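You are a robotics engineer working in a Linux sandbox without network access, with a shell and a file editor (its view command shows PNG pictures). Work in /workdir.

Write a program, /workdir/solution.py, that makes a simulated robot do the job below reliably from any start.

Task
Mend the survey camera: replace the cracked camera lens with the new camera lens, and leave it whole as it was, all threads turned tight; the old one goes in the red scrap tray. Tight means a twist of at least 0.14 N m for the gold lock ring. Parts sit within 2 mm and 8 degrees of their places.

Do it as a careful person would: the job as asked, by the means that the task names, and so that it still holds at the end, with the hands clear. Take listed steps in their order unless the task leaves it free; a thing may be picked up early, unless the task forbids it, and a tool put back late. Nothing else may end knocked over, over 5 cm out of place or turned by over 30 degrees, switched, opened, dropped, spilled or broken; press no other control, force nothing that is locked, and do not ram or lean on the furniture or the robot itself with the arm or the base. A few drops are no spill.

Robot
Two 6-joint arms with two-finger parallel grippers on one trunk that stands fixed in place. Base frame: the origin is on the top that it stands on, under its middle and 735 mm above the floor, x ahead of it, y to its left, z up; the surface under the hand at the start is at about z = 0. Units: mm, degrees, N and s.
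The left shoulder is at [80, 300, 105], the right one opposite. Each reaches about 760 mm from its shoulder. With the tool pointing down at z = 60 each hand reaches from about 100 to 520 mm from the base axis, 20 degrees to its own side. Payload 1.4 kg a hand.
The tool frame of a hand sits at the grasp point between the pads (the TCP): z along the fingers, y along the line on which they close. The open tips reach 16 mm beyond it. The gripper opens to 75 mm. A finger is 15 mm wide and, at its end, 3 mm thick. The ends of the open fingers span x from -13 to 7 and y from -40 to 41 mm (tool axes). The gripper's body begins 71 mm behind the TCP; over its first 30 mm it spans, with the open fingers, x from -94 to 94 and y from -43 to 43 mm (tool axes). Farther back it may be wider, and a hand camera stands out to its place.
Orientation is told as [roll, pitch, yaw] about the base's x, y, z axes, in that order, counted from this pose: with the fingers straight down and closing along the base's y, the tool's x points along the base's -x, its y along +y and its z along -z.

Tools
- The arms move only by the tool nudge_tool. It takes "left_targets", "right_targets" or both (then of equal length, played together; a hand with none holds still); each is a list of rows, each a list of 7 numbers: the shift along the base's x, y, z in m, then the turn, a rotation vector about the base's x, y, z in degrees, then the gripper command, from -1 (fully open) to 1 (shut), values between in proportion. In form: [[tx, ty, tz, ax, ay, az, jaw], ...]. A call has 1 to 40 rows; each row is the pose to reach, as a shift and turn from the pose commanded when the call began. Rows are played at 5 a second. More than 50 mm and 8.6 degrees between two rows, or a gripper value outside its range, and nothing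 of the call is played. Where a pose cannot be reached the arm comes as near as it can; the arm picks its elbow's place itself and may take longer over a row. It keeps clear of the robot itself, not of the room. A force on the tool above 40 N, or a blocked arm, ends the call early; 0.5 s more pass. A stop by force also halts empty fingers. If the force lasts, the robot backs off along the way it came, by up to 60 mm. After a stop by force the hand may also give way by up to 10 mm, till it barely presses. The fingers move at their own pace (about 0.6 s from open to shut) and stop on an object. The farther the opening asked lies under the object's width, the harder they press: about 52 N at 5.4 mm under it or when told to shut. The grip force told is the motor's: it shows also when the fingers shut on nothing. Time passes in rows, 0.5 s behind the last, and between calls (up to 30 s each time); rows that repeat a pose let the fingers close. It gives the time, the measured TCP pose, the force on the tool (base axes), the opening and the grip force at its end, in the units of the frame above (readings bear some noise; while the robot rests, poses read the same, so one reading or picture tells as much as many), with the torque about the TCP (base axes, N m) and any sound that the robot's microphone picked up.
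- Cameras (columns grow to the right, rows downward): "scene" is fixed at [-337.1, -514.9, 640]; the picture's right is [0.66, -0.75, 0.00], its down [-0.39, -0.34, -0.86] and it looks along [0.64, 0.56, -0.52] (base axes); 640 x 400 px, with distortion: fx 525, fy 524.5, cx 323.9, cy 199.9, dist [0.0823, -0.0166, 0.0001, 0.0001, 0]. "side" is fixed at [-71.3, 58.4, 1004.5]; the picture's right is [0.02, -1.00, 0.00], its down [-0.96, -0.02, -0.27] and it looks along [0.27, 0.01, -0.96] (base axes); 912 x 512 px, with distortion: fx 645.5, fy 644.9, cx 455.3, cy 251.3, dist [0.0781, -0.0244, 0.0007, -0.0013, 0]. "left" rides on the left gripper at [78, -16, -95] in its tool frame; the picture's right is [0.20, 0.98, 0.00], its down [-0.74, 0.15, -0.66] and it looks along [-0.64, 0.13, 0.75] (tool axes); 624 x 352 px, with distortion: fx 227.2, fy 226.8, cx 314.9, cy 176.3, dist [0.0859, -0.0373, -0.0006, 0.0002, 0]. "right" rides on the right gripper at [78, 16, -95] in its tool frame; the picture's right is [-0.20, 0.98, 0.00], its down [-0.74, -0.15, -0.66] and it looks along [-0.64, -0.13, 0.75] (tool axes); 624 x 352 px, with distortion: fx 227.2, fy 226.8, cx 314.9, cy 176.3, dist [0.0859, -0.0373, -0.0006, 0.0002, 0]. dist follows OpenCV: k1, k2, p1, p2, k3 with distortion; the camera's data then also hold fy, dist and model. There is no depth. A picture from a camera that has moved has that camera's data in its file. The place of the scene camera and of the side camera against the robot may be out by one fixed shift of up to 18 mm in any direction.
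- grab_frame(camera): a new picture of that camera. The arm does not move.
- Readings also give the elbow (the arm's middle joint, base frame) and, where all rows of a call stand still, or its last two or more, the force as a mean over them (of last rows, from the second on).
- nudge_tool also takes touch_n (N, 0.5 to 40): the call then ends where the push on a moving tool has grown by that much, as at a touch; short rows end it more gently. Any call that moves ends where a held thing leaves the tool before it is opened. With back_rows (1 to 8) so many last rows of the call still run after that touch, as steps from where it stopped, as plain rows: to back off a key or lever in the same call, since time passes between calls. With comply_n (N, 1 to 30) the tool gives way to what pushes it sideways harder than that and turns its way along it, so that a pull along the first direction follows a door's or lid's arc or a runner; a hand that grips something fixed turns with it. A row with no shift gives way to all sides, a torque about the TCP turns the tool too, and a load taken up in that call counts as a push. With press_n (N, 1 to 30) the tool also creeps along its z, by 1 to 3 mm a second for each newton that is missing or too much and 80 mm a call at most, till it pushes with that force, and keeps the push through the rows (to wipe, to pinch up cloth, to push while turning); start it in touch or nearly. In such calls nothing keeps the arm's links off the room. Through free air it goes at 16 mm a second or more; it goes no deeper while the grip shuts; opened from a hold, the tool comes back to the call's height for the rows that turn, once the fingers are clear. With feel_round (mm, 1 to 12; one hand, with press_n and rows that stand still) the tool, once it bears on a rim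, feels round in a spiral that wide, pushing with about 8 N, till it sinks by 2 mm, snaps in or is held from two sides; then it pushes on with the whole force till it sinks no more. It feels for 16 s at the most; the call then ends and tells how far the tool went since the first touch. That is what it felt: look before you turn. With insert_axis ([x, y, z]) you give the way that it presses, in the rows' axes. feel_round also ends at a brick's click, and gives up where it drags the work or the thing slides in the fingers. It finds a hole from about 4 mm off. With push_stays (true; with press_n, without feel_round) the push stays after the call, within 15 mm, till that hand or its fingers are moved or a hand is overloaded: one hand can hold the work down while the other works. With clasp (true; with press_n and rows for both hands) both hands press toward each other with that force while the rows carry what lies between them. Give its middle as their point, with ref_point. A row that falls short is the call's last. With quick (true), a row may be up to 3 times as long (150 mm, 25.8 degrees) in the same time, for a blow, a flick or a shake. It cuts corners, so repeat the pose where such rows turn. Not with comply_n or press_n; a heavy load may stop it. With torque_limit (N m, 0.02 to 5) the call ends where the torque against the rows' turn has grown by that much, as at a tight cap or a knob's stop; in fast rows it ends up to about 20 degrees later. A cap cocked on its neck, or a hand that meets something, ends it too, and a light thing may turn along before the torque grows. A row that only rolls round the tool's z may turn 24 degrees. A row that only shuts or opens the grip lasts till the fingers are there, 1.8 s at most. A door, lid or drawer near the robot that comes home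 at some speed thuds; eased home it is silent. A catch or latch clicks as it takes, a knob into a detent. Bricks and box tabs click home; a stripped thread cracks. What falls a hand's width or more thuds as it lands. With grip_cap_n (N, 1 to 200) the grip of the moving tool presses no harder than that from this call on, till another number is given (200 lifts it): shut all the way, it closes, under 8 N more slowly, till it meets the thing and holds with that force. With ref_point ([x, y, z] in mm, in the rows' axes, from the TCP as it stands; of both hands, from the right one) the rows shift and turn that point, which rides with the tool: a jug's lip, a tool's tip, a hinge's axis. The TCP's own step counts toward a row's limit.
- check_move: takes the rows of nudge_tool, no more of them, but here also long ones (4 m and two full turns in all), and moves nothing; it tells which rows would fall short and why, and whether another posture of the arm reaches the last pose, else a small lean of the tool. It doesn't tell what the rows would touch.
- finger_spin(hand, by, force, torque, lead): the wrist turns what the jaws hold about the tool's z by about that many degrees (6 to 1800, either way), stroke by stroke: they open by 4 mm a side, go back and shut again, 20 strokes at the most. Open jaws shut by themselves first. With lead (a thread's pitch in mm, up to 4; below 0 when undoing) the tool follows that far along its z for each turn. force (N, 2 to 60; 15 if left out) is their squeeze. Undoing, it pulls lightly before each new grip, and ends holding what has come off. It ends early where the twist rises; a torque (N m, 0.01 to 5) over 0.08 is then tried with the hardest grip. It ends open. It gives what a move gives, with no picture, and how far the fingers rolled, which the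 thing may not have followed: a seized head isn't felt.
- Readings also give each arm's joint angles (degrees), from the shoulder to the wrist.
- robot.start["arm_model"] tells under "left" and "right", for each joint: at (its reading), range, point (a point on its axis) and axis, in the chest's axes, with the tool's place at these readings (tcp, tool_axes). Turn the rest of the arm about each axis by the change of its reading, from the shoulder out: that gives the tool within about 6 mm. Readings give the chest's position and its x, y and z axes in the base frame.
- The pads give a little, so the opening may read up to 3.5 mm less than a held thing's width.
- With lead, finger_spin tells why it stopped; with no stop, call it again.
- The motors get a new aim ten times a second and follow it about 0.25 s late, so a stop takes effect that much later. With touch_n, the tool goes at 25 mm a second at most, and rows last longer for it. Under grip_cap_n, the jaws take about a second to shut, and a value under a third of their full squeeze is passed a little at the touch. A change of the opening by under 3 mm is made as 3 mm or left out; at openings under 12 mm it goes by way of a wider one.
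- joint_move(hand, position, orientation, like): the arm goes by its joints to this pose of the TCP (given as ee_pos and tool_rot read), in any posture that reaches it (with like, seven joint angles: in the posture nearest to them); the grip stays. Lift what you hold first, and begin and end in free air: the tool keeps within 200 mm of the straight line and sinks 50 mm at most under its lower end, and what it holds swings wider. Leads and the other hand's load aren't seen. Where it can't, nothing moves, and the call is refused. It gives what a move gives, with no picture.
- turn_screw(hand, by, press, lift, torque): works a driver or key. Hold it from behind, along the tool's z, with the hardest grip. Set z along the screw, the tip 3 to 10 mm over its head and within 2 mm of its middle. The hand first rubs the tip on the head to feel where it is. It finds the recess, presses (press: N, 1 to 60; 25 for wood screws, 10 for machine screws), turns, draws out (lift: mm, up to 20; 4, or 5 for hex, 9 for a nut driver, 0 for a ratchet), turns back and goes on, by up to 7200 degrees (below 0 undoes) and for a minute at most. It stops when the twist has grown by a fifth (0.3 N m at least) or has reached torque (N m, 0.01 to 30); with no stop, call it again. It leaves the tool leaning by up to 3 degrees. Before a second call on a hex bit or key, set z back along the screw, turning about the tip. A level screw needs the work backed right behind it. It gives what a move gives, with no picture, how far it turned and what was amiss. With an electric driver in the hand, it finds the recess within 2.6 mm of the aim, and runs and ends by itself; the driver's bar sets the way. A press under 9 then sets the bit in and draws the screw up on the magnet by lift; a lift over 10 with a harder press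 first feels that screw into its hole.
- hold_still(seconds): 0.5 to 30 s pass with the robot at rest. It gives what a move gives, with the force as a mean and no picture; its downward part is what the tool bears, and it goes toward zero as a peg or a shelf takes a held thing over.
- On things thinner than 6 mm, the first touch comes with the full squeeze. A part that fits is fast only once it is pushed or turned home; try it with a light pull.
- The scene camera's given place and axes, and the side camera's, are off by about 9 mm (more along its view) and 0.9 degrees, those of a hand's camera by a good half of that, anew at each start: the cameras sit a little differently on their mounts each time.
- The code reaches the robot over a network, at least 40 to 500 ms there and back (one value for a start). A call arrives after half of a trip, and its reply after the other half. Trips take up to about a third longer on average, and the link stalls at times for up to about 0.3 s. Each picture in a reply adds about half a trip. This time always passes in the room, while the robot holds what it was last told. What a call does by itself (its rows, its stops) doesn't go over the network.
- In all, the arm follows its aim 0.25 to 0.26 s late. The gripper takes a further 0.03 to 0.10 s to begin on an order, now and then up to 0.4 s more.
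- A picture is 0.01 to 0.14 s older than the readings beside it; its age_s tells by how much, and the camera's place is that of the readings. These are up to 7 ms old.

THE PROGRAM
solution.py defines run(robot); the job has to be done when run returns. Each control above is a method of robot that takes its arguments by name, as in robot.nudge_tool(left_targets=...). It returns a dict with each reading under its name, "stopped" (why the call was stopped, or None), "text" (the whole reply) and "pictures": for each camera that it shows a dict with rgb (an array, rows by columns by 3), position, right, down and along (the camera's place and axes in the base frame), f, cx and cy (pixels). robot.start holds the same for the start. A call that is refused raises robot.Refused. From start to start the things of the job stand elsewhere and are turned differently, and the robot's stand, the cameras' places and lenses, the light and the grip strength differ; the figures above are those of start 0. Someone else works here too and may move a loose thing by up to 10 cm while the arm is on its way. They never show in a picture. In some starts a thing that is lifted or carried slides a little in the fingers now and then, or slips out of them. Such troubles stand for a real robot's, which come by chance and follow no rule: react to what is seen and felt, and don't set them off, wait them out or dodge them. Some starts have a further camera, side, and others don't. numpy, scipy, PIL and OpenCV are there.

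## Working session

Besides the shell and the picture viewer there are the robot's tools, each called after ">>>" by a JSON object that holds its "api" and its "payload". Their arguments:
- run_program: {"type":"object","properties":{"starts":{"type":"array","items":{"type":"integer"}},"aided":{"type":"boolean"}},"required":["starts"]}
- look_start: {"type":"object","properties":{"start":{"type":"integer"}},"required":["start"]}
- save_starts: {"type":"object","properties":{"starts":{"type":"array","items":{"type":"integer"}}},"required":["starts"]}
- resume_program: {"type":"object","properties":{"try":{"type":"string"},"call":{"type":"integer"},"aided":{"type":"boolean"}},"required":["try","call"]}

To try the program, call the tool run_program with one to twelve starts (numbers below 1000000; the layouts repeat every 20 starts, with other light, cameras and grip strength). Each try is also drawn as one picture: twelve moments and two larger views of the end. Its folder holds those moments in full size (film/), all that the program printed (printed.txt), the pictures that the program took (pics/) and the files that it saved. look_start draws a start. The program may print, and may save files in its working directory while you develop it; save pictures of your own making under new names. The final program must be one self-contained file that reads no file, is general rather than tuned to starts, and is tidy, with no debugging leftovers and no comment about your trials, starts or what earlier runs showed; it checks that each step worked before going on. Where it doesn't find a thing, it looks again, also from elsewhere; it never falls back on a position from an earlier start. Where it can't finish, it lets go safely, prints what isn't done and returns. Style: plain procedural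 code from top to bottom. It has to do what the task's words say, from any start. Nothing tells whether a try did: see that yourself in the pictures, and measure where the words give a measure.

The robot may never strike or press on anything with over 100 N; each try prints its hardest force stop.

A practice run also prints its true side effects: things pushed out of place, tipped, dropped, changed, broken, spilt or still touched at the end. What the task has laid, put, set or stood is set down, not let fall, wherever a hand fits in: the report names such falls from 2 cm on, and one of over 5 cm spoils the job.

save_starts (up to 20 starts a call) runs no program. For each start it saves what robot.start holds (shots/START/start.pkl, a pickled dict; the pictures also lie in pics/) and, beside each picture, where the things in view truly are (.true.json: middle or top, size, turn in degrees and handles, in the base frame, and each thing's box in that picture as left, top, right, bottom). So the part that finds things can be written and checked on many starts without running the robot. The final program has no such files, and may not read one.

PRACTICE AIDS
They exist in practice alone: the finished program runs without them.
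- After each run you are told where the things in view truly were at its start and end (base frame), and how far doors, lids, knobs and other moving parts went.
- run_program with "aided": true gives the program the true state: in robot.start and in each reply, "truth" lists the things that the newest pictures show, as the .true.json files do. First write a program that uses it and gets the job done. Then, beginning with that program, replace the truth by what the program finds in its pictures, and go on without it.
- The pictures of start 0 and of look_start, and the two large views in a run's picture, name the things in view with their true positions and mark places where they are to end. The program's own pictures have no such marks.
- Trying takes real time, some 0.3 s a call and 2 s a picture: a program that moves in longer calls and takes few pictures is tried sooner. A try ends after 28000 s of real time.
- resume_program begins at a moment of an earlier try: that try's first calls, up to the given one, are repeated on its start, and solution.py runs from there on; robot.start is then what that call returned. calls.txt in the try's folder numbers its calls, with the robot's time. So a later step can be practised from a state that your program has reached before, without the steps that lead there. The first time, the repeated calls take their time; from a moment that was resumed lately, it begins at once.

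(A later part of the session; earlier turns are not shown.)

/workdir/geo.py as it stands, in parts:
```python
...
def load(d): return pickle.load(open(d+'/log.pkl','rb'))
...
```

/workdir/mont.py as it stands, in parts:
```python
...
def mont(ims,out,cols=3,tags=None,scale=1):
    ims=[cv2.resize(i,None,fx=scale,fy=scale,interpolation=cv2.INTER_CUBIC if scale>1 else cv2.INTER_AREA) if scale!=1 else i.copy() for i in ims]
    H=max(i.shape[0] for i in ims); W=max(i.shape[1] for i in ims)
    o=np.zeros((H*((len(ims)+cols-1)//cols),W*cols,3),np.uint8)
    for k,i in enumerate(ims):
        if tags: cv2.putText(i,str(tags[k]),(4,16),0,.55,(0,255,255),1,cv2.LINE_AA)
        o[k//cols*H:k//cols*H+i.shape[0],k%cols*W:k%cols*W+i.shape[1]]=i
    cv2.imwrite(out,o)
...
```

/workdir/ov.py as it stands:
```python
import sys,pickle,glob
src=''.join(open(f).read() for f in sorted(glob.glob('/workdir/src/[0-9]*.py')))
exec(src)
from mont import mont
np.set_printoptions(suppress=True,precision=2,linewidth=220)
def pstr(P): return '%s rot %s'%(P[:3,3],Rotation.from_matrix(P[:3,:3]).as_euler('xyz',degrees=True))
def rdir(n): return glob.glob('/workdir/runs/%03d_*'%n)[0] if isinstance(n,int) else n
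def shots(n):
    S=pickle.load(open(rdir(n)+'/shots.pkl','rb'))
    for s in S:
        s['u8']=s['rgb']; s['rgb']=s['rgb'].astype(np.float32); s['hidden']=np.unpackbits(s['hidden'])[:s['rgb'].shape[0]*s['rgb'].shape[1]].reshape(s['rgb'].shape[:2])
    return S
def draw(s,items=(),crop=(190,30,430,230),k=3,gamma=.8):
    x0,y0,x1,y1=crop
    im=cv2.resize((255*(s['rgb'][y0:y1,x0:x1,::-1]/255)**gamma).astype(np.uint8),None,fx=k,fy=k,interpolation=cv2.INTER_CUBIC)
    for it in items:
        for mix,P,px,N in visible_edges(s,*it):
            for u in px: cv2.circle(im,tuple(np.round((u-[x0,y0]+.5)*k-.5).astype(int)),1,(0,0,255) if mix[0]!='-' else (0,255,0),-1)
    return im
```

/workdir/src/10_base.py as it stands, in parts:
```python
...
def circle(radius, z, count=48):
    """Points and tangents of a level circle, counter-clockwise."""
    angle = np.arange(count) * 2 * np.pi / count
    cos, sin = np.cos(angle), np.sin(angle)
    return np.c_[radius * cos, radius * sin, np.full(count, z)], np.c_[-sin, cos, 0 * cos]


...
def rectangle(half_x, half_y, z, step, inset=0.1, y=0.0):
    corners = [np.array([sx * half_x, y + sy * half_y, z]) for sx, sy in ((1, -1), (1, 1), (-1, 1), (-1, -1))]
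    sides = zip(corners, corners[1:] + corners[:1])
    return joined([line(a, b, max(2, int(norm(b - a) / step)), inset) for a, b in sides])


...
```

```bash
cd /workdir && cat runs/014_start8/printed.txt; python3 - <<'E'
import pickle
C=pickle.load(open('runs/014_start8/calls.pkl','rb'))
for c in C:
    if c['name']=='nudge_tool':
        print(c['n'],c['reply']['stopped'],c['reply']['text'][:420].replace('\n',' | '))
        print('   ',c['reply']['left_joint angles'],c['reply']['right_joint angles'])
E
```

```text
True [ 78.89 -15.54 -97.23] rot [-41.09   0.08  78.22]
#4  t 5.2 true [256.5  278.2  161.58] rot [-1.65 -2.04 42.7 ] F [2.0, -1.2, 2.1] T [-0.03, -0.01, -0.03] gap 75.0 0.0 stop None 
(np.float32(0.9838899), np.int64(3737), np.float64(0.17996764529128614), np.float64(0.03478981159716525)) [ 6.9  -1.4   1.08] [ 0.5  -2.62 -2.13]
#6  t 7.7 true [250.73 279.75 159.29] rot [-0.01 -0.24 -3.04] F [-1.9, 0.3, -2.2] T [-0.04, -0.06, 0.05] gap 75.0 0.1 stop None 
(np.float32(0.97164905), np.int64(4166), np.float64(0.17712665277071832), np.float64(0.03836859076875137)) [ 8.83 -1.95  0.19] [ 0.08 -2.84 -1.75]
#8  t 10.7 true [251.21 277.63 160.3 ] rot [  0.21  -0.25 -60.27] F [2.4, -1.7, 1.2] T [0.0, -0.05, 0.01] gap 75.0 0.1 stop None 
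(np.float32(0.9687885), np.int64(4446), np.float64(0.1702190292608443), np.float64(0.03442110366282695)) [ 9.61 -5.37  0.9 ] [-0.25 -2.83 -1.79]
#10  t 12.8 true [249.92 276.77 159.73] rot [  0.39  -0.22 -94.47] F [0.9, -0.4, 1.2] T [-0.04, -0.01, 0.03] gap 75.0 0.2 stop None 
(np.float32(0.96042085), np.int64(3362), np.float64(0.21252555745485044), np.float64(0.04645785007630164)) [ 8.62 -7.03  1.83] [-0.6  -2.76 -1.77]
{'stopped': None, 'text': "left hand would fall short: row 2, 3 (row 2: the arm would meet the robot's body; short by 90.0 mm and 0.0 degrees; no clear posture reaches the last pose from here; it does with the tool turned by [6.0, -29.0, 1.0] degrees about the base axes)", 'left hand would fall short': "row 2, 3 (row 2: the arm would meet the robot's body; short by 90.0 mm and 0.0 degrees; no clear posture reaches the last pose from here; it does with the tool turned by [6.0, -29.0, 1.0] degrees about the base axes)", 'truth': [{'name': 'new camera lens', 'centre': [269.0, 199.0, 20.0], 'size': [39.0, 39.0, 39.0], 'yaw': 62.0, 'tilt': 0, 'foot_top_z': [0.0, 39.0]}, {'name': 'gold lock ring', 'centre': [380.0, 0.0, 79.0], 'size': [50.0, 50.0, 14.0], 'yaw': -90.0, 'tilt': 0, 'foot_top_z': [72.0, 86.0]}, {'name': 'cracked camera lens', 'centre': [380.0, 0.0, 83.0], 'size': [39.0, 39.0, 39.0], 'yaw': -90.0, 'tilt': 0, 'foot_top_z': [63.0, 102.0]}, {'name': 'optic scrap', 'top': [350.0, -235.0, 4.0], 'size': [124.0, 94.0], 'yaw': -94.0}, {'name': 'red scrap tray', 'centre': [350.0, -235.0, 15.0], 'size': [130.0, 100.0, 30.0], 'yaw': -94.0, 'tilt': 0, 'foot_top_z': [0.0, 30.0]}, {'name': 'red motor arm', 'centre': [720.0, -320.0, 25.0], 'size': [101.0, 32.0, 50.0], 'yaw': 170.0, 'tilt': 0, 'foot_top_z': [0.0, 50.0]}, {'name': 'black cell carrier', 'centre': [620.0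, -520.0, 49.0], 'size': [121.0, 55.0, 98.0], 'yaw': -100.0, 'tilt': 0, 'foot_top_z': [0.0, 98.0]}, {'name': 'leaflet', 'centre': [555.0, 46.0, 133.0], 'size': [420.0, 193.0, 265.0], 'yaw': -97.0, 'tilt': 0, 'foot_top_z': [0.0, 265.0]}], 'pictures': {}}
{'stopped': None, 'text': 'every row is in reach', 'every row is in reach': '', 'truth': [{'name': 'new camera lens', 'centre': [269.0, 199.0, 20.0], 'size': [39.0, 39.0, 39.0], 'yaw': 62.0, 'tilt': 0, 'foot_top_z': [0.0, 39.0]}, {'name': 'gold lock ring', 'centre': [380.0, 0.0, 79.0], 'size': [50.0, 50.0, 14.0], 'yaw': -90.0, 'tilt': 0, 'foot_top_z': [72.0, 86.0]}, {'name': 'cracked camera lens', 'centre': [380.0, 0.0, 83.0], 'size': [39.0, 39.0, 39.0], 'yaw': -90.0, 'tilt': 0, 'foot_top_z': [63.0, 102.0]}, {'name': 'optic scrap', 'top': [350.0, -235.0, 4.0], 'size': [124.0, 94.0], 'yaw': -94.0}, {'name': 'red scrap tray', 'centre': [350.0, -235.0, 15.0], 'size': [130.0, 100.0, 30.0], 'yaw': -94.0, 'tilt': 0, 'foot_top_z': [0.0, 30.0]}, {'name': 'red motor arm', 'centre': [720.0, -320.0, 25.0], 'size': [101.0, 32.0, 50.0], 'yaw': 170.0, 'tilt': 0, 'foot_top_z': [0.0, 50.0]}, {'name': 'black cell carrier', 'centre': [620.0, -520.0, 49.0], 'size': [121.0, 55.0, 98.0], 'yaw': -100.0, 'tilt': 0, 'foot_top_z': [0.0, 98.0]}, {'name': 'leaflet', 'centre': [555.0, 46.0, 133.0], 'size': [420.0, 193.0, 265.0], 'yaw': -97.0, 'tilt': 0, 'foot_top_z': [0.0, 265.0]}], 'pictures': {}}
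True [ 74.76  17.79 -89.92] rot [-41.04   0.37 101.34]
#17  t 20.8 true [ 257.42 -281.52  163.2 ] rot [  4.99  -4.11 -44.2 ] F [1.7, 0.5, 1.1] T [0.02, -0.03, 0.05] gap 75.0 0.1 stop None 
(np.float32(0.91305155), np.int64(2857), np.float64(0.22584456642576328), np.float64(0.05125225296693041)) [ 8.22 -2.12  2.3 ] [ 0.55 -6.28  0.47]
#19  t 23.5 true [ 248.96 -275.62  154.3 ] rot [ 0.98 -0.27  2.68] F [-2.6, 0.0, -3.0] T [0.05, -0.02, -0.05] gap 75.0 0.0 stop None 
(np.float32(0.9301038), np.int64(3534), np.float64(0.22602421001962952), np.float64(0.051665711751322965)) [ 7.96  1.78 -2.3 ] [ 1.78 -6.4  -0.09]
#21  t 25.2 true [ 250.22 -276.52  154.5 ] rot [ 0.86 -0.74 25.09] F [2.2, 0.8, 1.9] T [0.05, -0.02, -0.02] gap 75.0 0.2 stop None 
(np.float32(0.94643694), np.int64(3787), np.float64(0.17813439425499994), np.float64(0.04214981799305127)) [ 7.62  3.28 -2.4 ] [ 2.15 -6.11  0.01]
#23  t 27.3 true [ 249.79 -275.76  153.41] rot [ 0.67 -0.98 46.03] F [2.1, 0.7, 1.4] T [0.03, 0.0, 0.0] gap 75.0 0.1 stop None 
(np.float32(0.92409754), np.int64(3465), np.float64(0.2092983074609584), np.float64(0.04860184156900958)) [ 6.89  5.14 -1.99] [ 2.55 -5.96 -0.08]
[ 2.27 -1.91]
1 None clock: 2.5 | left_ee_pos: [252.3, 279.1, 159.3] | left_tool_rot: [-0.5, -0.5, -0.5] | left_ft_force: [-0.5, 0.8, -0.4] | left_ft_torque: [-0.02, -0.02, -0.06] | left_finger_gap: 75.0 | left_finger_force: 0.0 | left_joint angles: [4.8, -7.6, 0.0, 103.8, 83.3, 89.5, 4.3] | left_elbow: [45.1, 301.0, 367.0] | right_ee_pos: [397.1, -296.1, 129.7] | right_tool_rot: [0.5, 0.6, -0.4] | right_ft_force: [0.2, 0.1, 0.5] | right_ft_torque: [-0.02, -0.0
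    [4.8, -7.6, 0.0, 103.8, 83.3, 89.5, 4.3] [0.3, 25.3, 0.0, 72.6, 82.7, 89.4, 0.7]
3 None clock: 5.2 | left_ee_pos: [249.6, 279.6, 160.5] | left_tool_rot: [-0.2, 0.2, 44.8] | left_ft_force: [2.0, -1.2, 2.1] | left_ft_torque: [-0.03, -0.01, -0.03] | left_finger_gap: 75.0 | left_finger_force: 0.0 | left_joint angles: [-2.9, -10.6, 0.0, 106.1, 84.5, 89.7, 41.9] | left_elbow: [32.0, 299.0, 365.1] | right_ee_pos: [397.1, -296.1, 129.7] | right_tool_rot: [0.5, 0.6, -0.4] | right_ft_force: [0.5, 0.2, 0.4] | right_ft_torque: [0.01, 0.01
    [-2.9, -10.6, 0.0, 106.1, 84.5, 89.7, 41.9] [0.3, 25.3, 0.0, 72.6, 82.7, 89.4, 0.7]
5 None clock: 7.7 | left_ee_pos: [241.9, 281.7, 159.1] | left_tool_rot: [-0.2, 2.6, -1.3] | left_ft_force: [-1.9, 0.3, -2.2] | left_ft_torque: [-0.04, -0.06, 0.05] | left_finger_gap: 75.0 | left_finger_force: 0.1 | left_joint angles: [4.6, -7.1, 0.0, 104.0, 85.7, 89.7, 3.3] | left_elbow: [47.1, 301.1, 367.1] | right_ee_pos: [397.1, -296.1, 129.7] | right_tool_rot: [0.5, 0.6, -0.4] | right_ft_force: [1.1, 0.0, 0.3] | right_ft_torque: [-0.02, -0.01,
    [4.6, -7.1, 0.0, 104.0, 85.7, 89.7, 3.3] [0.3, 25.3, 0.0, 72.6, 82.7, 89.4, 0.7]
7 None clock: 10.7 | left_ee_pos: [241.6, 283.0, 159.4] | left_tool_rot: [-2.1, 1.4, -58.5] | left_ft_force: [2.4, -1.7, 1.2] | left_ft_torque: [0.0, -0.05, 0.01] | left_finger_gap: 75.0 | left_finger_force: 0.1 | left_joint angles: [14.5, -10.5, 0.0, 106.5, 86.4, 89.5, -44.0] | left_elbow: [33.0, 307.0, 365.0] | right_ee_pos: [397.1, -296.1, 129.7] | right_tool_rot: [0.5, 0.6, -0.5] | right_ft_force: [0.1, 0.1, 0.3] | right_ft_torque: [0.0, 0.04,
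    [14.5, -10.5, 0.0, 106.5, 86.4, 89.5, -44.0] [0.3, 25.3, 0.0, 72.6, 82.7, 89.4, 0.7]
9 None clock: 12.8 | left_ee_pos: [241.3, 283.8, 157.9] | left_tool_rot: [-2.4, 0.2, -92.7] | left_ft_force: [0.9, -0.4, 1.2] | left_ft_torque: [-0.04, -0.01, 0.03] | left_finger_gap: 75.0 | left_finger_force: 0.2 | left_joint angles: [18.1, -15.4, 0.0, 110.4, 87.4, 89.5, -74.6] | left_elbow: [12.0, 315.9, 359.9] | left hand out of reach, approached as far as the arm can: row 6 (row 6: joint 4 at its end (1 is at the shoulder); short by 3.0 
    [18.1, -15.4, 0.0, 110.4, 87.4, 89.5, -74.6] [0.3, 25.3, 0.0, 72.6, 82.7, 89.4, 0.7]
13 None clock: 15.8 | left_ee_pos: [219.5, 335.6, 157.9] | left_tool_rot: [-2.1, 2.5, -39.5] | left_ft_force: [-1.3, -0.6, -1.5] | left_ft_torque: [-0.03, -0.02, 0.0] | left_finger_gap: 75.0 | left_finger_force: 0.0 | left_joint angles: [-2.1, -13.7, 0.0, 109.7, 87.4, 90.1, -41.6] | left_elbow: [17.1, 297.9, 360.9] | right_ee_pos: [397.1, -296.1, 129.7] | right_tool_rot: [0.5, 0.6, -0.4] | right_ft_force: [1.0, 0.0, 0.4] | right_ft_torque: [-0.02, 
    [-2.1, -13.7, 0.0, 109.7, 87.4, 90.1, -41.6] [0.3, 25.3, 0.0, 72.6, 82.7, 89.4, 0.7]
14 None clock: 18.2 | left_ee_pos: [219.7, 335.6, 158.0] | left_tool_rot: [-2.1, 2.5, -39.4] | left_ft_force: [-2.7, 0.5, -1.3] | left_ft_torque: [-0.02, 0.02, -0.05] | left_finger_gap: 75.0 | left_finger_force: 0.2 | left_joint angles: [-2.1, -13.7, 0.0, 109.6, 87.4, 90.1, -41.5] | left_elbow: [16.9, 297.9, 361.9] | right_ee_pos: [251.9, -279.6, 159.5] | right_tool_rot: [0.4, -0.1, 0.3] | right_ft_force: [2.4, -0.7, 1.2] | right_ft_torque: [0.03, 
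    [-2.1, -13.7, 0.0, 109.6, 87.4, 90.1, -41.5] [4.7, -7.4, 0.0, 103.6, 83.6, 89.6, 4.5]
16 None clock: 20.8 | left_ee_pos: [219.8, 335.6, 158.1] | left_tool_rot: [-2.0, 2.5, -39.4] | left_ft_force: [-2.4, -0.3, -0.7] | left_ft_torque: [-0.03, 0.0, -0.02] | left_finger_gap: 75.0 | left_finger_force: 0.1 | left_joint angles: [-2.2, -13.7, 0.0, 109.6, 87.3, 90.1, -41.5] | left_elbow: [16.9, 297.9, 361.9] | right_ee_pos: [249.2, -279.4, 160.9] | right_tool_rot: [0.2, 0.0, -44.5] | right_ft_force: [1.7, 0.5, 1.1] | right_ft_torque: [0.02, 
    [-2.2, -13.7, 0.0, 109.6, 87.3, 90.1, -41.5] [-2.7, -10.7, 0.0, 106.1, 84.5, 89.9, 41.8]
18 None clock: 23.5 | left_ee_pos: [219.9, 335.7, 158.2] | left_tool_rot: [-2.0, 2.5, -39.4] | left_ft_force: [-1.3, 0.5, -1.4] | left_ft_torque: [-0.05, 0.02, -0.04] | left_finger_gap: 75.0 | left_finger_force: 0.0 | left_joint angles: [-2.2, -13.7, 0.0, 109.6, 87.3, 90.1, -41.5] | left_elbow: [18.0, 298.3, 362.0] | right_ee_pos: [241.0, -277.4, 156.6] | right_tool_rot: [-0.5, 6.2, 2.7] | right_ft_force: [-2.6, 0.0, -3.0] | right_ft_torque: [0.05,
    [-2.2, -13.7, 0.0, 109.6, 87.3, 90.1, -41.5] [6.4, -4.2, 0.0, 102.9, 87.5, 90.1, 3.6]
20 None clock: 25.2 | left_ee_pos: [219.9, 335.7, 158.2] | left_tool_rot: [-2.0, 2.5, -39.4] | left_ft_force: [-1.7, 0.0, -1.0] | left_ft_torque: [0.0, 0.0, -0.03] | left_finger_gap: 75.0 | left_finger_force: 0.0 | left_joint angles: [-2.2, -13.7, 0.0, 109.5, 87.3, 90.1, -41.5] | left_elbow: [18.0, 298.3, 362.0] | right_ee_pos: [242.6, -279.8, 156.9] | right_tool_rot: [1.5, 5.7, 25.1] | right_ft_force: [2.2, 0.8, 1.9] | right_ft_torque: [0.05, -0.0
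    [-2.2, -13.7, 0.0, 109.5, 87.3, 90.1, -41.5] [9.9, -4.5, 0.0, 103.0, 87.4, 90.0, -15.1]
22 None clock: 27.3 | left_ee_pos: [220.0, 335.7, 158.3] | left_tool_rot: [-2.0, 2.5, -39.3] | left_ft_force: [-1.7, 0.1, -0.1] | left_ft_torque: [-0.05, -0.01, -0.04] | left_finger_gap: 75.0 | left_finger_force: 0.0 | left_joint angles: [-2.2, -13.7, 0.0, 109.5, 87.3, 90.1, -41.5] | left_elbow: [18.0, 298.3, 362.0] | right_ee_pos: [242.9, -280.9, 155.4] | right_tool_rot: [3.2, 5.0, 46.2] | right_ft_force: [2.1, 0.7, 1.4] | right_ft_torque: [0.03, 
    [-2.2, -13.7, 0.0, 109.5, 87.3, 90.1, -41.5] [13.4, -5.9, 0.0, 104.4, 87.4, 90.0, -32.6]
24 None clock: 28.4 | left_ee_pos: [220.0, 335.7, 158.3] | left_tool_rot: [-2.0, 2.5, -39.3] | left_ft_force: [-0.4, 0.2, -0.6] | left_ft_torque: [-0.01, 0.01, 0.01] | left_finger_gap: 75.0 | left_finger_force: 0.0 | left_joint angles: [-2.2, -13.7, 0.0, 109.5, 87.3, 90.1, -41.5] | left_elbow: [18.0, 298.3, 362.0] | right_ee_pos: [239.6, -287.9, 155.1] | right_tool_rot: [3.0, 5.1, 45.3] | right_ft_force: [0.7, 0.7, 2.2] | right_ft_torque: [0.05, -0
    [-2.2, -13.7, 0.0, 109.5, 87.3, 90.1, -41.5] [11.9, -6.9, 0.0, 105.4, 87.4, 90.3, -33.3]
```

```bash
cd /workdir && cat mont.py; python3 - <<'E'
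from ov import *
S=shots('runs/014_start8')
ims=[s['u8'][:,:,::-1].copy() for s in S]
cv2.imwrite('v/a.png',np.vstack([np.hstack(ims[i:i+2]) for i in range(0,8,2)]))
E
```

```text
import sys,pickle,cv2,numpy as np
def mont(ims,out,cols=3,tags=None,scale=1):
    ims=[cv2.resize(i,None,fx=scale,fy=scale,interpolation=cv2.INTER_CUBIC if scale>1 else cv2.INTER_AREA) if scale!=1 else i.copy() for i in ims]
    H=max(i.shape[0] for i in ims); W=max(i.shape[1] for i in ims)
    o=np.zeros((H*((len(ims)+cols-1)//cols),W*cols,3),np.uint8)
    for k,i in enumerate(ims):
        if tags: cv2.putText(i,str(tags[k]),(4,16),0,.55,(0,255,255),1,cv2.LINE_AA)
        o[k//cols*H:k//cols*H+i.shape[0],k%cols*W:k%cols*W+i.shape[1]]=i
    cv2.imwrite(out,o)
def pic(e): return list(e['reply']['pictures'].values())[0]
if __name__=='__main__':
    L=pickle.load(open(sys.argv[1]+'/log.pkl','rb'))
    idx=eval(sys.argv[2]) if len(sys.argv)>2 else range(len(L))
    sc=float(sys.argv[3]) if len(sys.argv)>3 else 1
    cols=int(sys.argv[4]) if len(sys.argv)>4 else 3
    mont([pic(L[i])['rgb'][...,::-1].copy() for i in idx],'v/a.png',cols,[f"{i} {L[i]['tag']}" for i in idx],sc)
```

View /workdir/v/a.png

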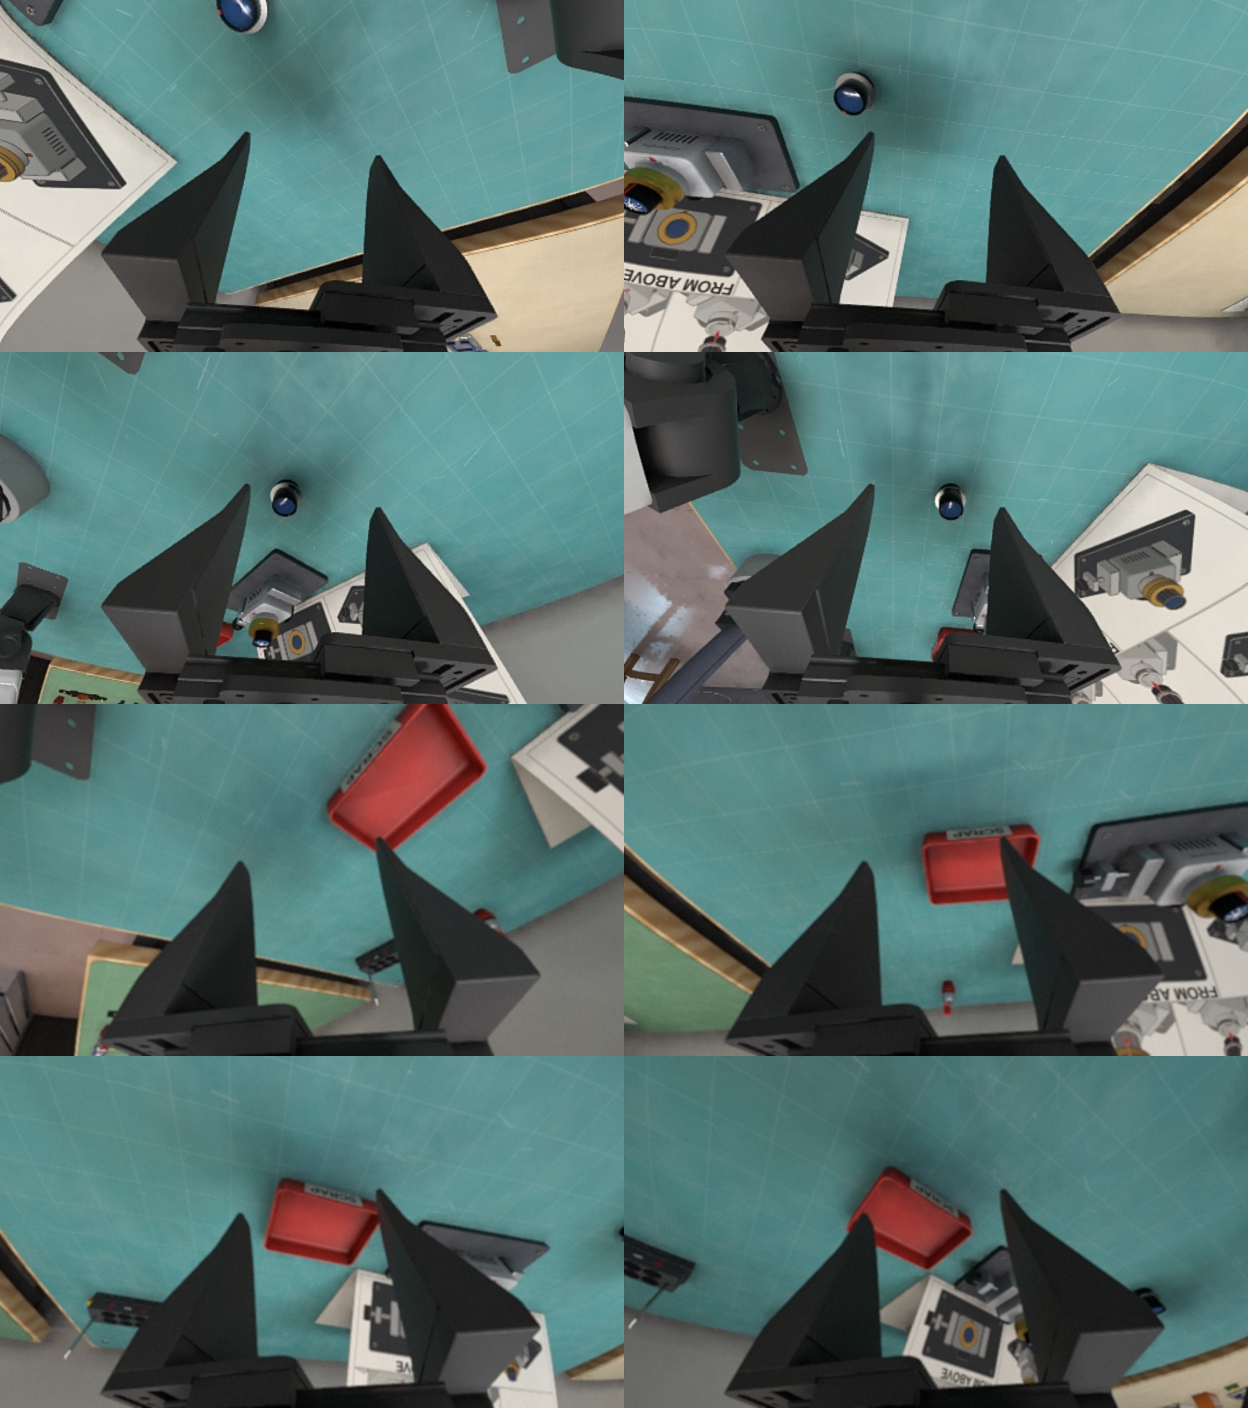

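```bash
cd /workdir && ls shots/0 shots/0/pics; python3 - <<'E'
import json,glob,numpy as np,cv2
from mont import mont
ims=[]
for s in range(20):
    T={}
    for f in glob.glob(f'shots/{s}/**/*.true.json',recursive=True):
        d=json.load(open(f))
        for o in (d if isinstance(d,list) else d.get('things',[])): T[o['name']]=o
    im=np.full((330,400,3),255,np.uint8)
    def P(x,y): return (int(200-y*.3),int(300-x*.3))
    for y in (300,-300): cv2.circle(im,P(60,y),18,(0,0,0),1); cv2.circle(im,P(60,y),int(400*.3),(220,220,220),1)
    for n,o in T.items():
        if 'centre' not in o: continue
        c=o['centre']; a=np.radians(o['yaw']); R=np.array([[np.cos(a),-np.sin(a)],[np.sin(a),np.cos(a)]])
        pts=[P(*(np.array(c[:2])+R@(np.array(o['size'][:2])/2*k))) for k in ((1,1),(1,-1),(-1,-1),(-1,1))]
        col={'new camera lens':(255,0,0),'red scrap tray':(0,0,255),'gold lock ring':(0,160,200),'leaflet':(0,150,0)}.get(n,(120,120,120))
        cv2.polylines(im,[np.array(pts)],True,col,2 if n=='new camera lens' else 1)
    r=T['gold lock ring']['centre']
    cv2.rectangle(im,P(r[0]-60,r[1]-100),P(r[0]+60,r[1]+100),(0,0,0),1)
    cv2.putText(im,str(s),(5,20),0,.6,(0,0,0),1)
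    ims.append(im)
    print(s,r[:2],T['gold lock ring']['yaw'],T.get('new camera lens',{}).get('centre'),T.get('new camera lens',{}).get('tilt'),T.get('red scrap tray',{}).get('yaw'),T['leaflet']['centre'][:2],T['leaflet']['yaw'],[n for n in T if n not in('new camera lens','gold lock ring','cracked camera lens','optic scrap','red scrap tray','leaflet')])
mont(ims,'v/a.png',5)
E
```

```text
shots/0:
pics
start.pkl

shots/0/pics:
000_left.json
000_left.png
000_left.true.json
000_right.json
000_right.png
000_right.true.json
000_scene.json
000_scene.png
000_scene.true.json
000_side.json
000_side.png
000_side.true.json
0 [230.0, 100.0] -90.0 [150.0, 25.0, 20.0] 0 -94.0 [512.0, 142.0] -90.0 ['black cell carrier', 'red motor arm']
1 [280.0, 50.0] -90.0 [236.0, 198.0, 20.0] 0 -94.0 [490.0, 147.0] -87.0 ['red motor arm', 'black cell carrier']
2 [380.0, 0.0] -90.0 [360.0, 117.0, 20.0] 2 -94.0 [614.0, 3.0] -96.0 ['red motor arm', 'black cell carrier']
3 [280.0, 100.0] -90.0 [111.0, 144.0, 20.0] 0 -94.0 [580.0, 92.0] -86.0 ['black cell carrier', 'red motor arm']
4 [330.0, 0.0] -90.0 [238.0, 47.0, 20.0] 0 -94.0 [588.0, -41.0] -106.0 ['red motor arm', 'black cell carrier']
5 [230.0, 0.0] -90.0 [219.0, 158.0, 20.0] 0 -94.0 [452.0, 8.0] -94.0 ['red motor arm', 'black cell carrier']
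6 [280.0, -50.0] -90.0 [316.0, 100.0, 20.0] 0 -94.0 [555.0, 64.0] -84.0 ['red motor arm', 'black cell carrier']
7 [230.0, 100.0] -90.0 [205.0, 228.0, 20.0] 0 -94.0 [478.0, 120.0] -76.0 ['black cell carrier', 'red motor arm']
8 [380.0, 0.0] -90.0 [269.0, 199.0, 20.0] 0 -94.0 [555.0, 46.0] -97.0 ['red motor arm', 'black cell carrier']
9 [230.0, 50.0] -90.0 [265.0, 277.0, 20.0] 0 -94.0 [492.0, 176.0] -72.0 ['red motor arm', 'black cell carrier']
10 [230.0, 0.0] -90.0 [148.0, 182.0, 20.0] 0 -94.0 [543.0, 70.0] -92.0 ['red motor arm', 'black cell carrier']Traceback (most recent call last):
  File "<stdin>", line 22, in <module>
KeyError: 'leaflet'
```

View /workdir/v/a.png

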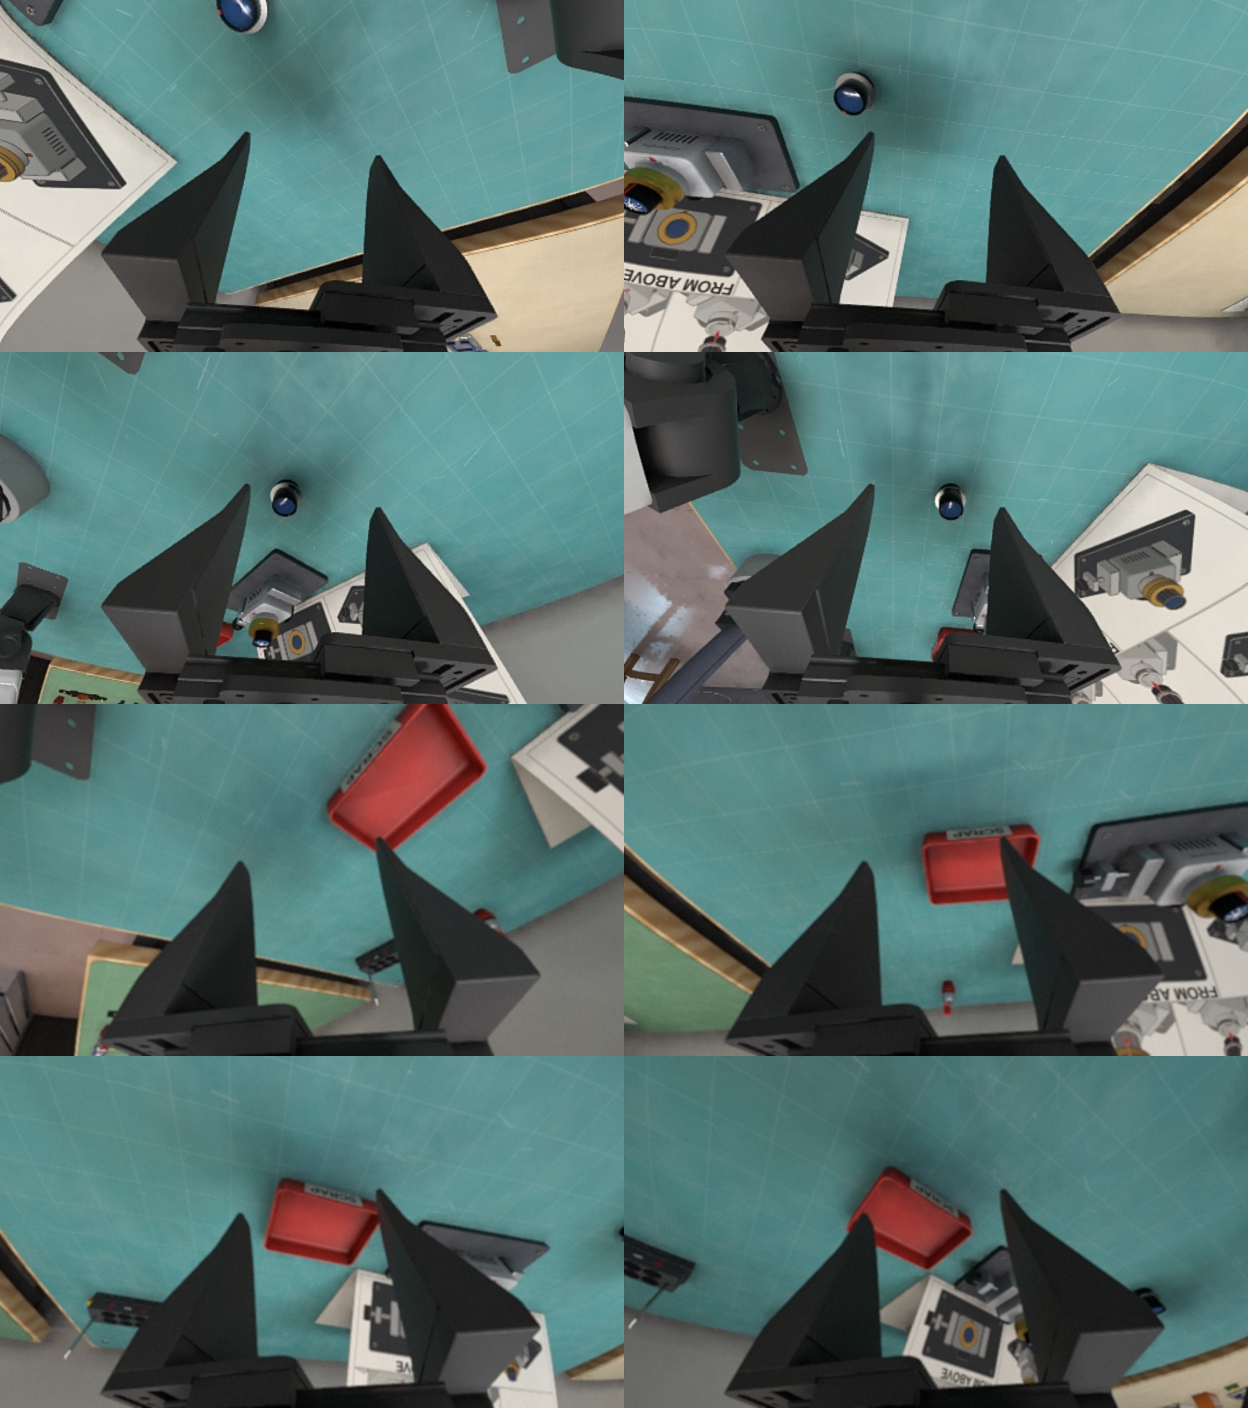

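```bash
cd /workdir && cat > lay.py <<'E'
import json,glob,numpy as np,cv2
from mont import mont
def things(s):
    T={}
    for f in glob.glob(f'/workdir/shots/{s}/**/*.true.json',recursive=True):
        d=json.load(open(f))
        for o in (d if isinstance(d,list) else d.get('things',[])): T[o['name']]=o
    return T
if __name__=='__main__':
  ims=[]
  for s in range(20):
    T=things(s)
    im=np.full((270,340,3),255,np.uint8)
    def P(x,y): return (int(170-y*.3),int(250-x*.3))
    for y in (300,-300): cv2.circle(im,P(60,y),18,(0,0,0),1); cv2.circle(im,P(60,y),int(400*.3),(220,220,220),1)
    for n,o in T.items():
        if 'centre' not in o: continue
        c=o['centre']; a=np.radians(o['yaw']); R=np.array([[np.cos(a),-np.sin(a)],[np.sin(a),np.cos(a)]])
        pts=[P(*(np.array(c[:2])+R@(np.array(o['size'][:2])/2*k))) for k in ((1,1),(1,-1),(-1,-1),(-1,1))]
        col={'new camera lens':(255,0,0),'red scrap tray':(0,0,255),'gold lock ring':(0,160,200),'leaflet':(0,150,0)}.get(n,(120,120,120))
        cv2.polylines(im,[np.array(pts)],True,col,2 if n=='new camera lens' else 1)
    r=T['gold lock ring']['centre']
    cv2.rectangle(im,P(r[0]-60,r[1]-100),P(r[0]+60,r[1]+100),(0,0,0),1)
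    cv2.putText(im,str(s),(5,20),0,.6,(0,0,0),1)
    ims.append(im)
    if s>10: print(s,r[:2],T.get('new camera lens',{}).get('centre'),T.get('new camera lens',{}).get('tilt'),T.get('leaflet',{}).get('centre'),T.get('leaflet',{}).get('yaw'))
  mont(ims,'v/a.png',5)
E
python3 lay.py
```

```text
11 [280.0, 100.0] [268.0, 423.0, 20.0] 0 None None
12 [330.0, 150.0] [248.0, 207.0, 20.0] 0 [584.0, 254.0, 133.0] -79.0
13 [380.0, 0.0] [298.0, 215.0, 20.0] 0 [613.0, 12.0, 133.0] -80.0
14 [330.0, -50.0] [214.0, -100.0, 20.0] 0 [594.0, -81.0, 133.0] -97.0
15 [230.0, 0.0] [106.0, 19.0, 20.0] 0 [472.0, -34.0, 133.0] -96.0
16 [380.0, 100.0] [544.0, 215.0, 20.0] 0 [699.0, 168.0, 133.0] -94.0
17 [230.0, 0.0] [183.0, 118.0, 20.0] 0 [513.0, -27.0, 133.0] -87.0
18 [280.0, 0.0] [315.0, 183.0, 20.0] 0 [587.0, -36.0, 133.0] -83.0
19 [280.0, -50.0] [380.0, -128.0, 20.0] 0 [564.0, -83.0, 133.0] -103.0
```

View /workdir/v/a.png

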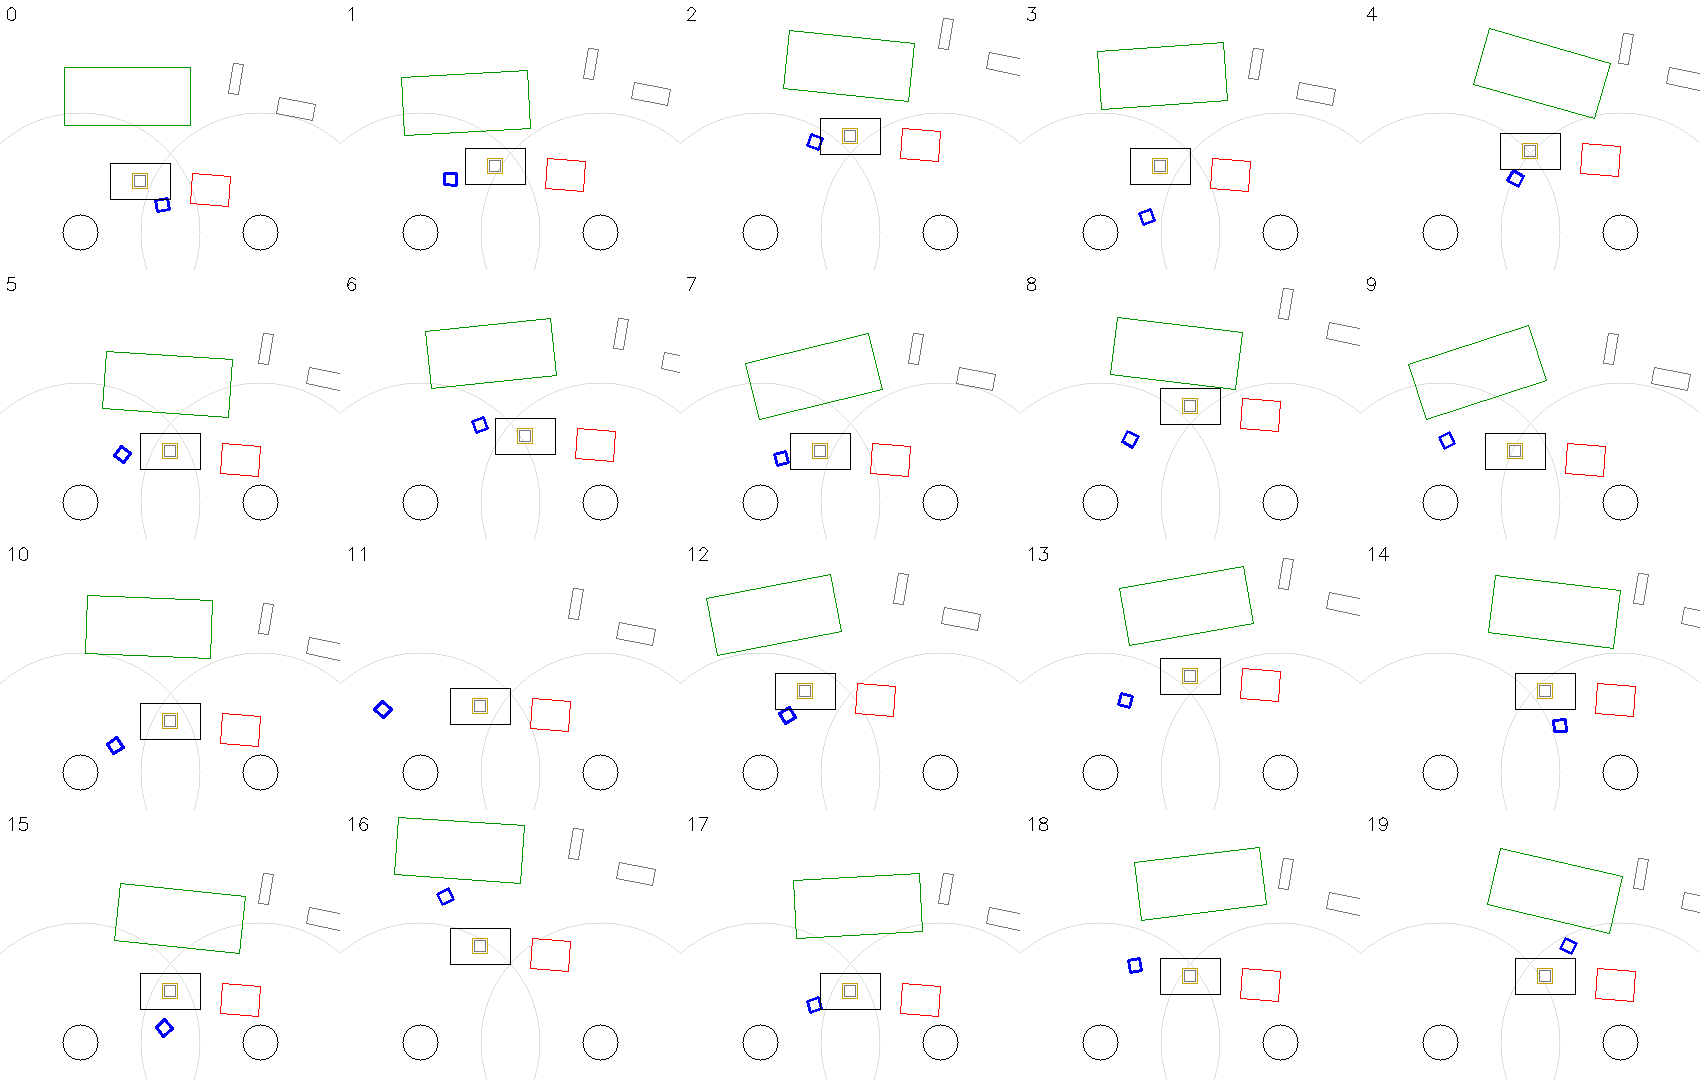

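```bash
cd /workdir && ls runs/013_start0 runs/012_start0 runs/008_start0; cat exlib.py | head -60; python3 - <<'E'
import pickle
d=pickle.load(open('shots/0/start.pkl','rb')); print(d['arm_model']); print(d.keys()); print(d['pictures']['left'].keys())
E
cat par.py | head -70
```

```text
runs/008_start0:
calls.pkl
calls.txt
film
film.png
pics
printed.txt
shots.pkl
solution.py

runs/012_start0:
calls.pkl
calls.txt
film
film.png
pics
printed.txt
shots.pkl
solution.py

runs/013_start0:
calls.pkl
calls.txt
film
film.png
pics
printed.txt
shots.pkl
solution.py
import numpy as np, pickle, cv2
from scipy.spatial.transform import Rotation as Rot
np.set_printoptions(suppress=True,precision=2,linewidth=200)
DOWN=np.diag([-1.,1.,-1.])
def rv(v): return Rot.from_rotvec(np.radians(v)).as_matrix()
def vr(R): return np.degrees(Rot.from_matrix(R).as_rotvec())
S={}
LOG=[]
def pose(h,r=None):
    r=r or S['r']
    return np.array(r[h+'_ee_pos']), Rot.from_euler('xyz',r[h+'_tool_rot'],degrees=True).as_matrix()@DOWN
def show(h,tag=''):
    r=S['r']; print(tag,'t',r['clock'],'p',r[h+'_ee_pos'],'rot',r[h+'_tool_rot'],'F',r[h+'_ft_force'],'T',r[h+'_ft_torque'],'gap',r[h+'_finger_gap'],r[h+'_finger_force'],'q',r[h+'_joint angles'],'stop',r['stopped'])
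def shift(h,d=(0,0,0),w=(0,0,0),jaw=None,step=25,hold=1,**k):
    if jaw is not None: S['jaw'+h]=jaw
    n=int(max(1,np.ceil(np.linalg.norm(d)/step),np.ceil(np.linalg.norm(w)/8)))
    rows=[[*(np.array(d)*min(1,i/n)/1000),*(np.array(w)*min(1,i/n)),S.get('jaw'+h,-1)] for i in range(1,n+1+hold)]
    S['r']=S['robot'].nudge_tool(**{h+'_targets':[[float(x) for x in r] for r in rows]},**k)
    return S['r']
def goto(h,p,R,n=2,**k):
    for i in range(n):
        a,B=pose(h); shift(h,np.array(p)-a,vr(R@B.T),**k)
def snap(h,tag,cam=None):
    r=S['robot'].grab_frame(camera=cam or h)
    LOG.append(dict(tag=tag,reply={**{k:v for k,v in S['r'].items() if k!='pictures'},**r}))
    pickle.dump(LOG,open('log.pkl','wb'))
    return r
{'left': {'at': [0.23, 24.6, 0.0, 74.95, 80.07, 89.54, 0.74], 'range': [[-148.0, 173.0], [-88.0, 118.0], [0.0, 0.0], [2.0, 175.0], [-88.0, 88.0], [2.0, 178.0], [-118.0, 118.0]], 'point': [[60.0, 300.0, -40.9], [80.0, 299.9, 0.0], [80.0, 299.9, 0.0], [189.9, 299.5, 240.1], [441.5, 298.5, 258.6], [481.4, 298.3, 184.8], [442.2, 298.2, 149.3]], 'axis': [[0.0, 0.0, -1.0], [0.004, 1.0, 0.0], [0.0, 0.0, 0.0], [0.004, 1.0, 0.0], [0.004, 1.0, 0.0], [1.0, -0.004, 0.0066], [-0.0065, 0.0081, 0.9999]], 'slides': [False, False, False, False, False, False, False], 'tcp': [399.0, 296.7, 18.0], 'tool_axes': [[-0.9999, -0.0089, -0.0065], [-0.0088, 0.9999, -0.0082], [0.0065, -0.0081, -0.9999]]}, 'right': {'at': [0.24, 24.81, 0.0, 72.89, 81.84, 89.57, 0.64], 'range': [[-148.0, 173.0], [-88.0, 118.0], [0.0, 0.0], [2.0, 175.0], [-88.0, 88.0], [2.0, 178.0], [-118.0, 118.0]], 'point': [[60.0, -300.0, -40.9], [80.0, -299.9, 0.0], [80.0, -299.9, 0.0], [190.8, -299.4, 239.7], [441.6, -298.4, 266.3], [481.7, -298.2, 192.6], [442.5, -298.1, 157.0]], 'axis': [[0.0, 0.0, 1.0], [-0.0042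, 1.0, 0.0], [0.0, 0.0, 0.0], [-0.0042, 1.0, 0.0], [-0.0042, 1.0, 0.0], [-1.0, -0.0042, -0.0079], [0.0079, 0.0075, -0.9999]], 'slides': [False, False, False, False, False, False, False], 'tcp': [399.5, -296.8, 25.6], 'tool_axes': [[-0.9999, 0.0069, -0.0078], [0.0069, 0.9999, 0.0076], [0.0079, 0.0075, -0.9999]]}}
dict_keys(['stopped', 'text', 'clock', 'left_ee_pos', 'left_tool_rot', 'left_ft_force', 'left_ft_torque', 'left_finger_gap', 'left_finger_force', 'left_joint angles', 'left_elbow', 'right_ee_pos', 'right_tool_rot', 'right_ft_force', 'right_ft_torque', 'right_finger_gap', 'right_finger_force', 'right_joint angles', 'right_elbow', 'chest position', 'chest axes', 'pictures', 'arm_model'])
dict_keys(['position', 'right', 'down', 'along', 'f', 'cx', 'cy', 'fy', 'dist', 'model', 'age_s', 'rgb'])
from ov import *
def parfit(groups,model,p0,free,reaches=(3,2,1.5,1.5),verbose=True):
    """groups: list of (shots, pose(s)->4x4 base, dof mask, extra solids fn). model(p)->outline fn"""
    names=list(free); p=dict(p0); X=[np.zeros(6) for g in groups]
    for reach in reaches:
        obs=[]
        for gi,(S,base,mask,kw) in enumerate(groups):
            for s in S:
                P=base(s)@frame(X[gi][:3],X[gi][3:]); eye=apply(inv(P),s['pose'][:3,3])
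                full=model(p,eye,**kw)
                for ei,(mix,pts,tan,own,sel) in enumerate(full):
                    idx=np.nonzero(sel)[0]
                    if not len(idx): continue
                    v=visible_edges(s,P,lambda e:[(mix,pts[idx],tan[idx],own)])
                    if not v: continue
                    _,q,px,N=v[0]; ii=[idx[np.argmin(norm(pts[idx]-a,axis=1))] for a in q]
                    o,st=nearest_edges(channel(s,mix),px,N,reach)
                    obs.append((gi,s,ei,np.array(ii),px+N*o[:,None],N,np.clip((st-2)/5,0,1),eye))
        def unpack(x):
            q=dict(p); q.update(zip(names,x)); k=len(names); Y=[]
            for g in groups:
                m=np.array(g[2],bool); y=np.zeros(6); y[m]=x[k:k+m.sum()]; k+=m.sum(); Y.append(y)
            return q,Y
        def f(x,parts=False):
            q,Y=unpack(x); out=[]; cache={}
            for gi,s,ei,ii,h,N,w,eye in obs:
                if id(s)+gi not in cache: cache[id(s)+gi]=(model(q,eye,**groups[gi][3]),groups[gi][1](s)@frame(Y[gi][:3],Y[gi][3:]))
                M,P=cache[id(s)+gi]
                out.append(w*np.sum((project(s,apply(P,M[ei][1][ii]))-h)*N,1))
            return out if parts else np.hstack(out)
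        x0=np.r_[[p[n] for n in names],np.hstack([X[i][np.array(g[2],bool)] for i,g in enumerate(groups)])]
        r=least_squares(f,x0,loss='cauchy',f_scale=.3,max_nfev=12); p,X=unpack(r.x)
    print({k:round(float(v),2) for k,v in p.items()})
    R=f(r.x,True)
    for gi,g in enumerate(groups):
        print('group',gi,pstr(g[1](g[0][0])@frame(X[gi][:3],X[gi][3:])),X[gi])
        for ei in sorted({o[2] for o in obs}):
            k=[i for i,o in enumerate(obs) if o[0]==gi and o[2]==ei]
            if not k: continue
            w=np.hstack([obs[i][6] for i in k]); rr=np.hstack([R[i] for i in k]); ok=w>.5
            if ok.any(): print('   edge',ei,'n',len(w),'strong %.2f'%ok.mean(),'med %.2f'%np.median(rr[ok]/w[ok]),'mad %.2f'%np.median(np.abs(rr[ok]/w[ok])),'inl %.2f'%np.mean(ok&(np.abs(rr)<.8*w)))
    return p,X
def side(e,eye,sign): return sign*np.sum((eye-e[0])[:,:2]*e[1][:,1::-1]*[1,-1],axis=1)>0
```

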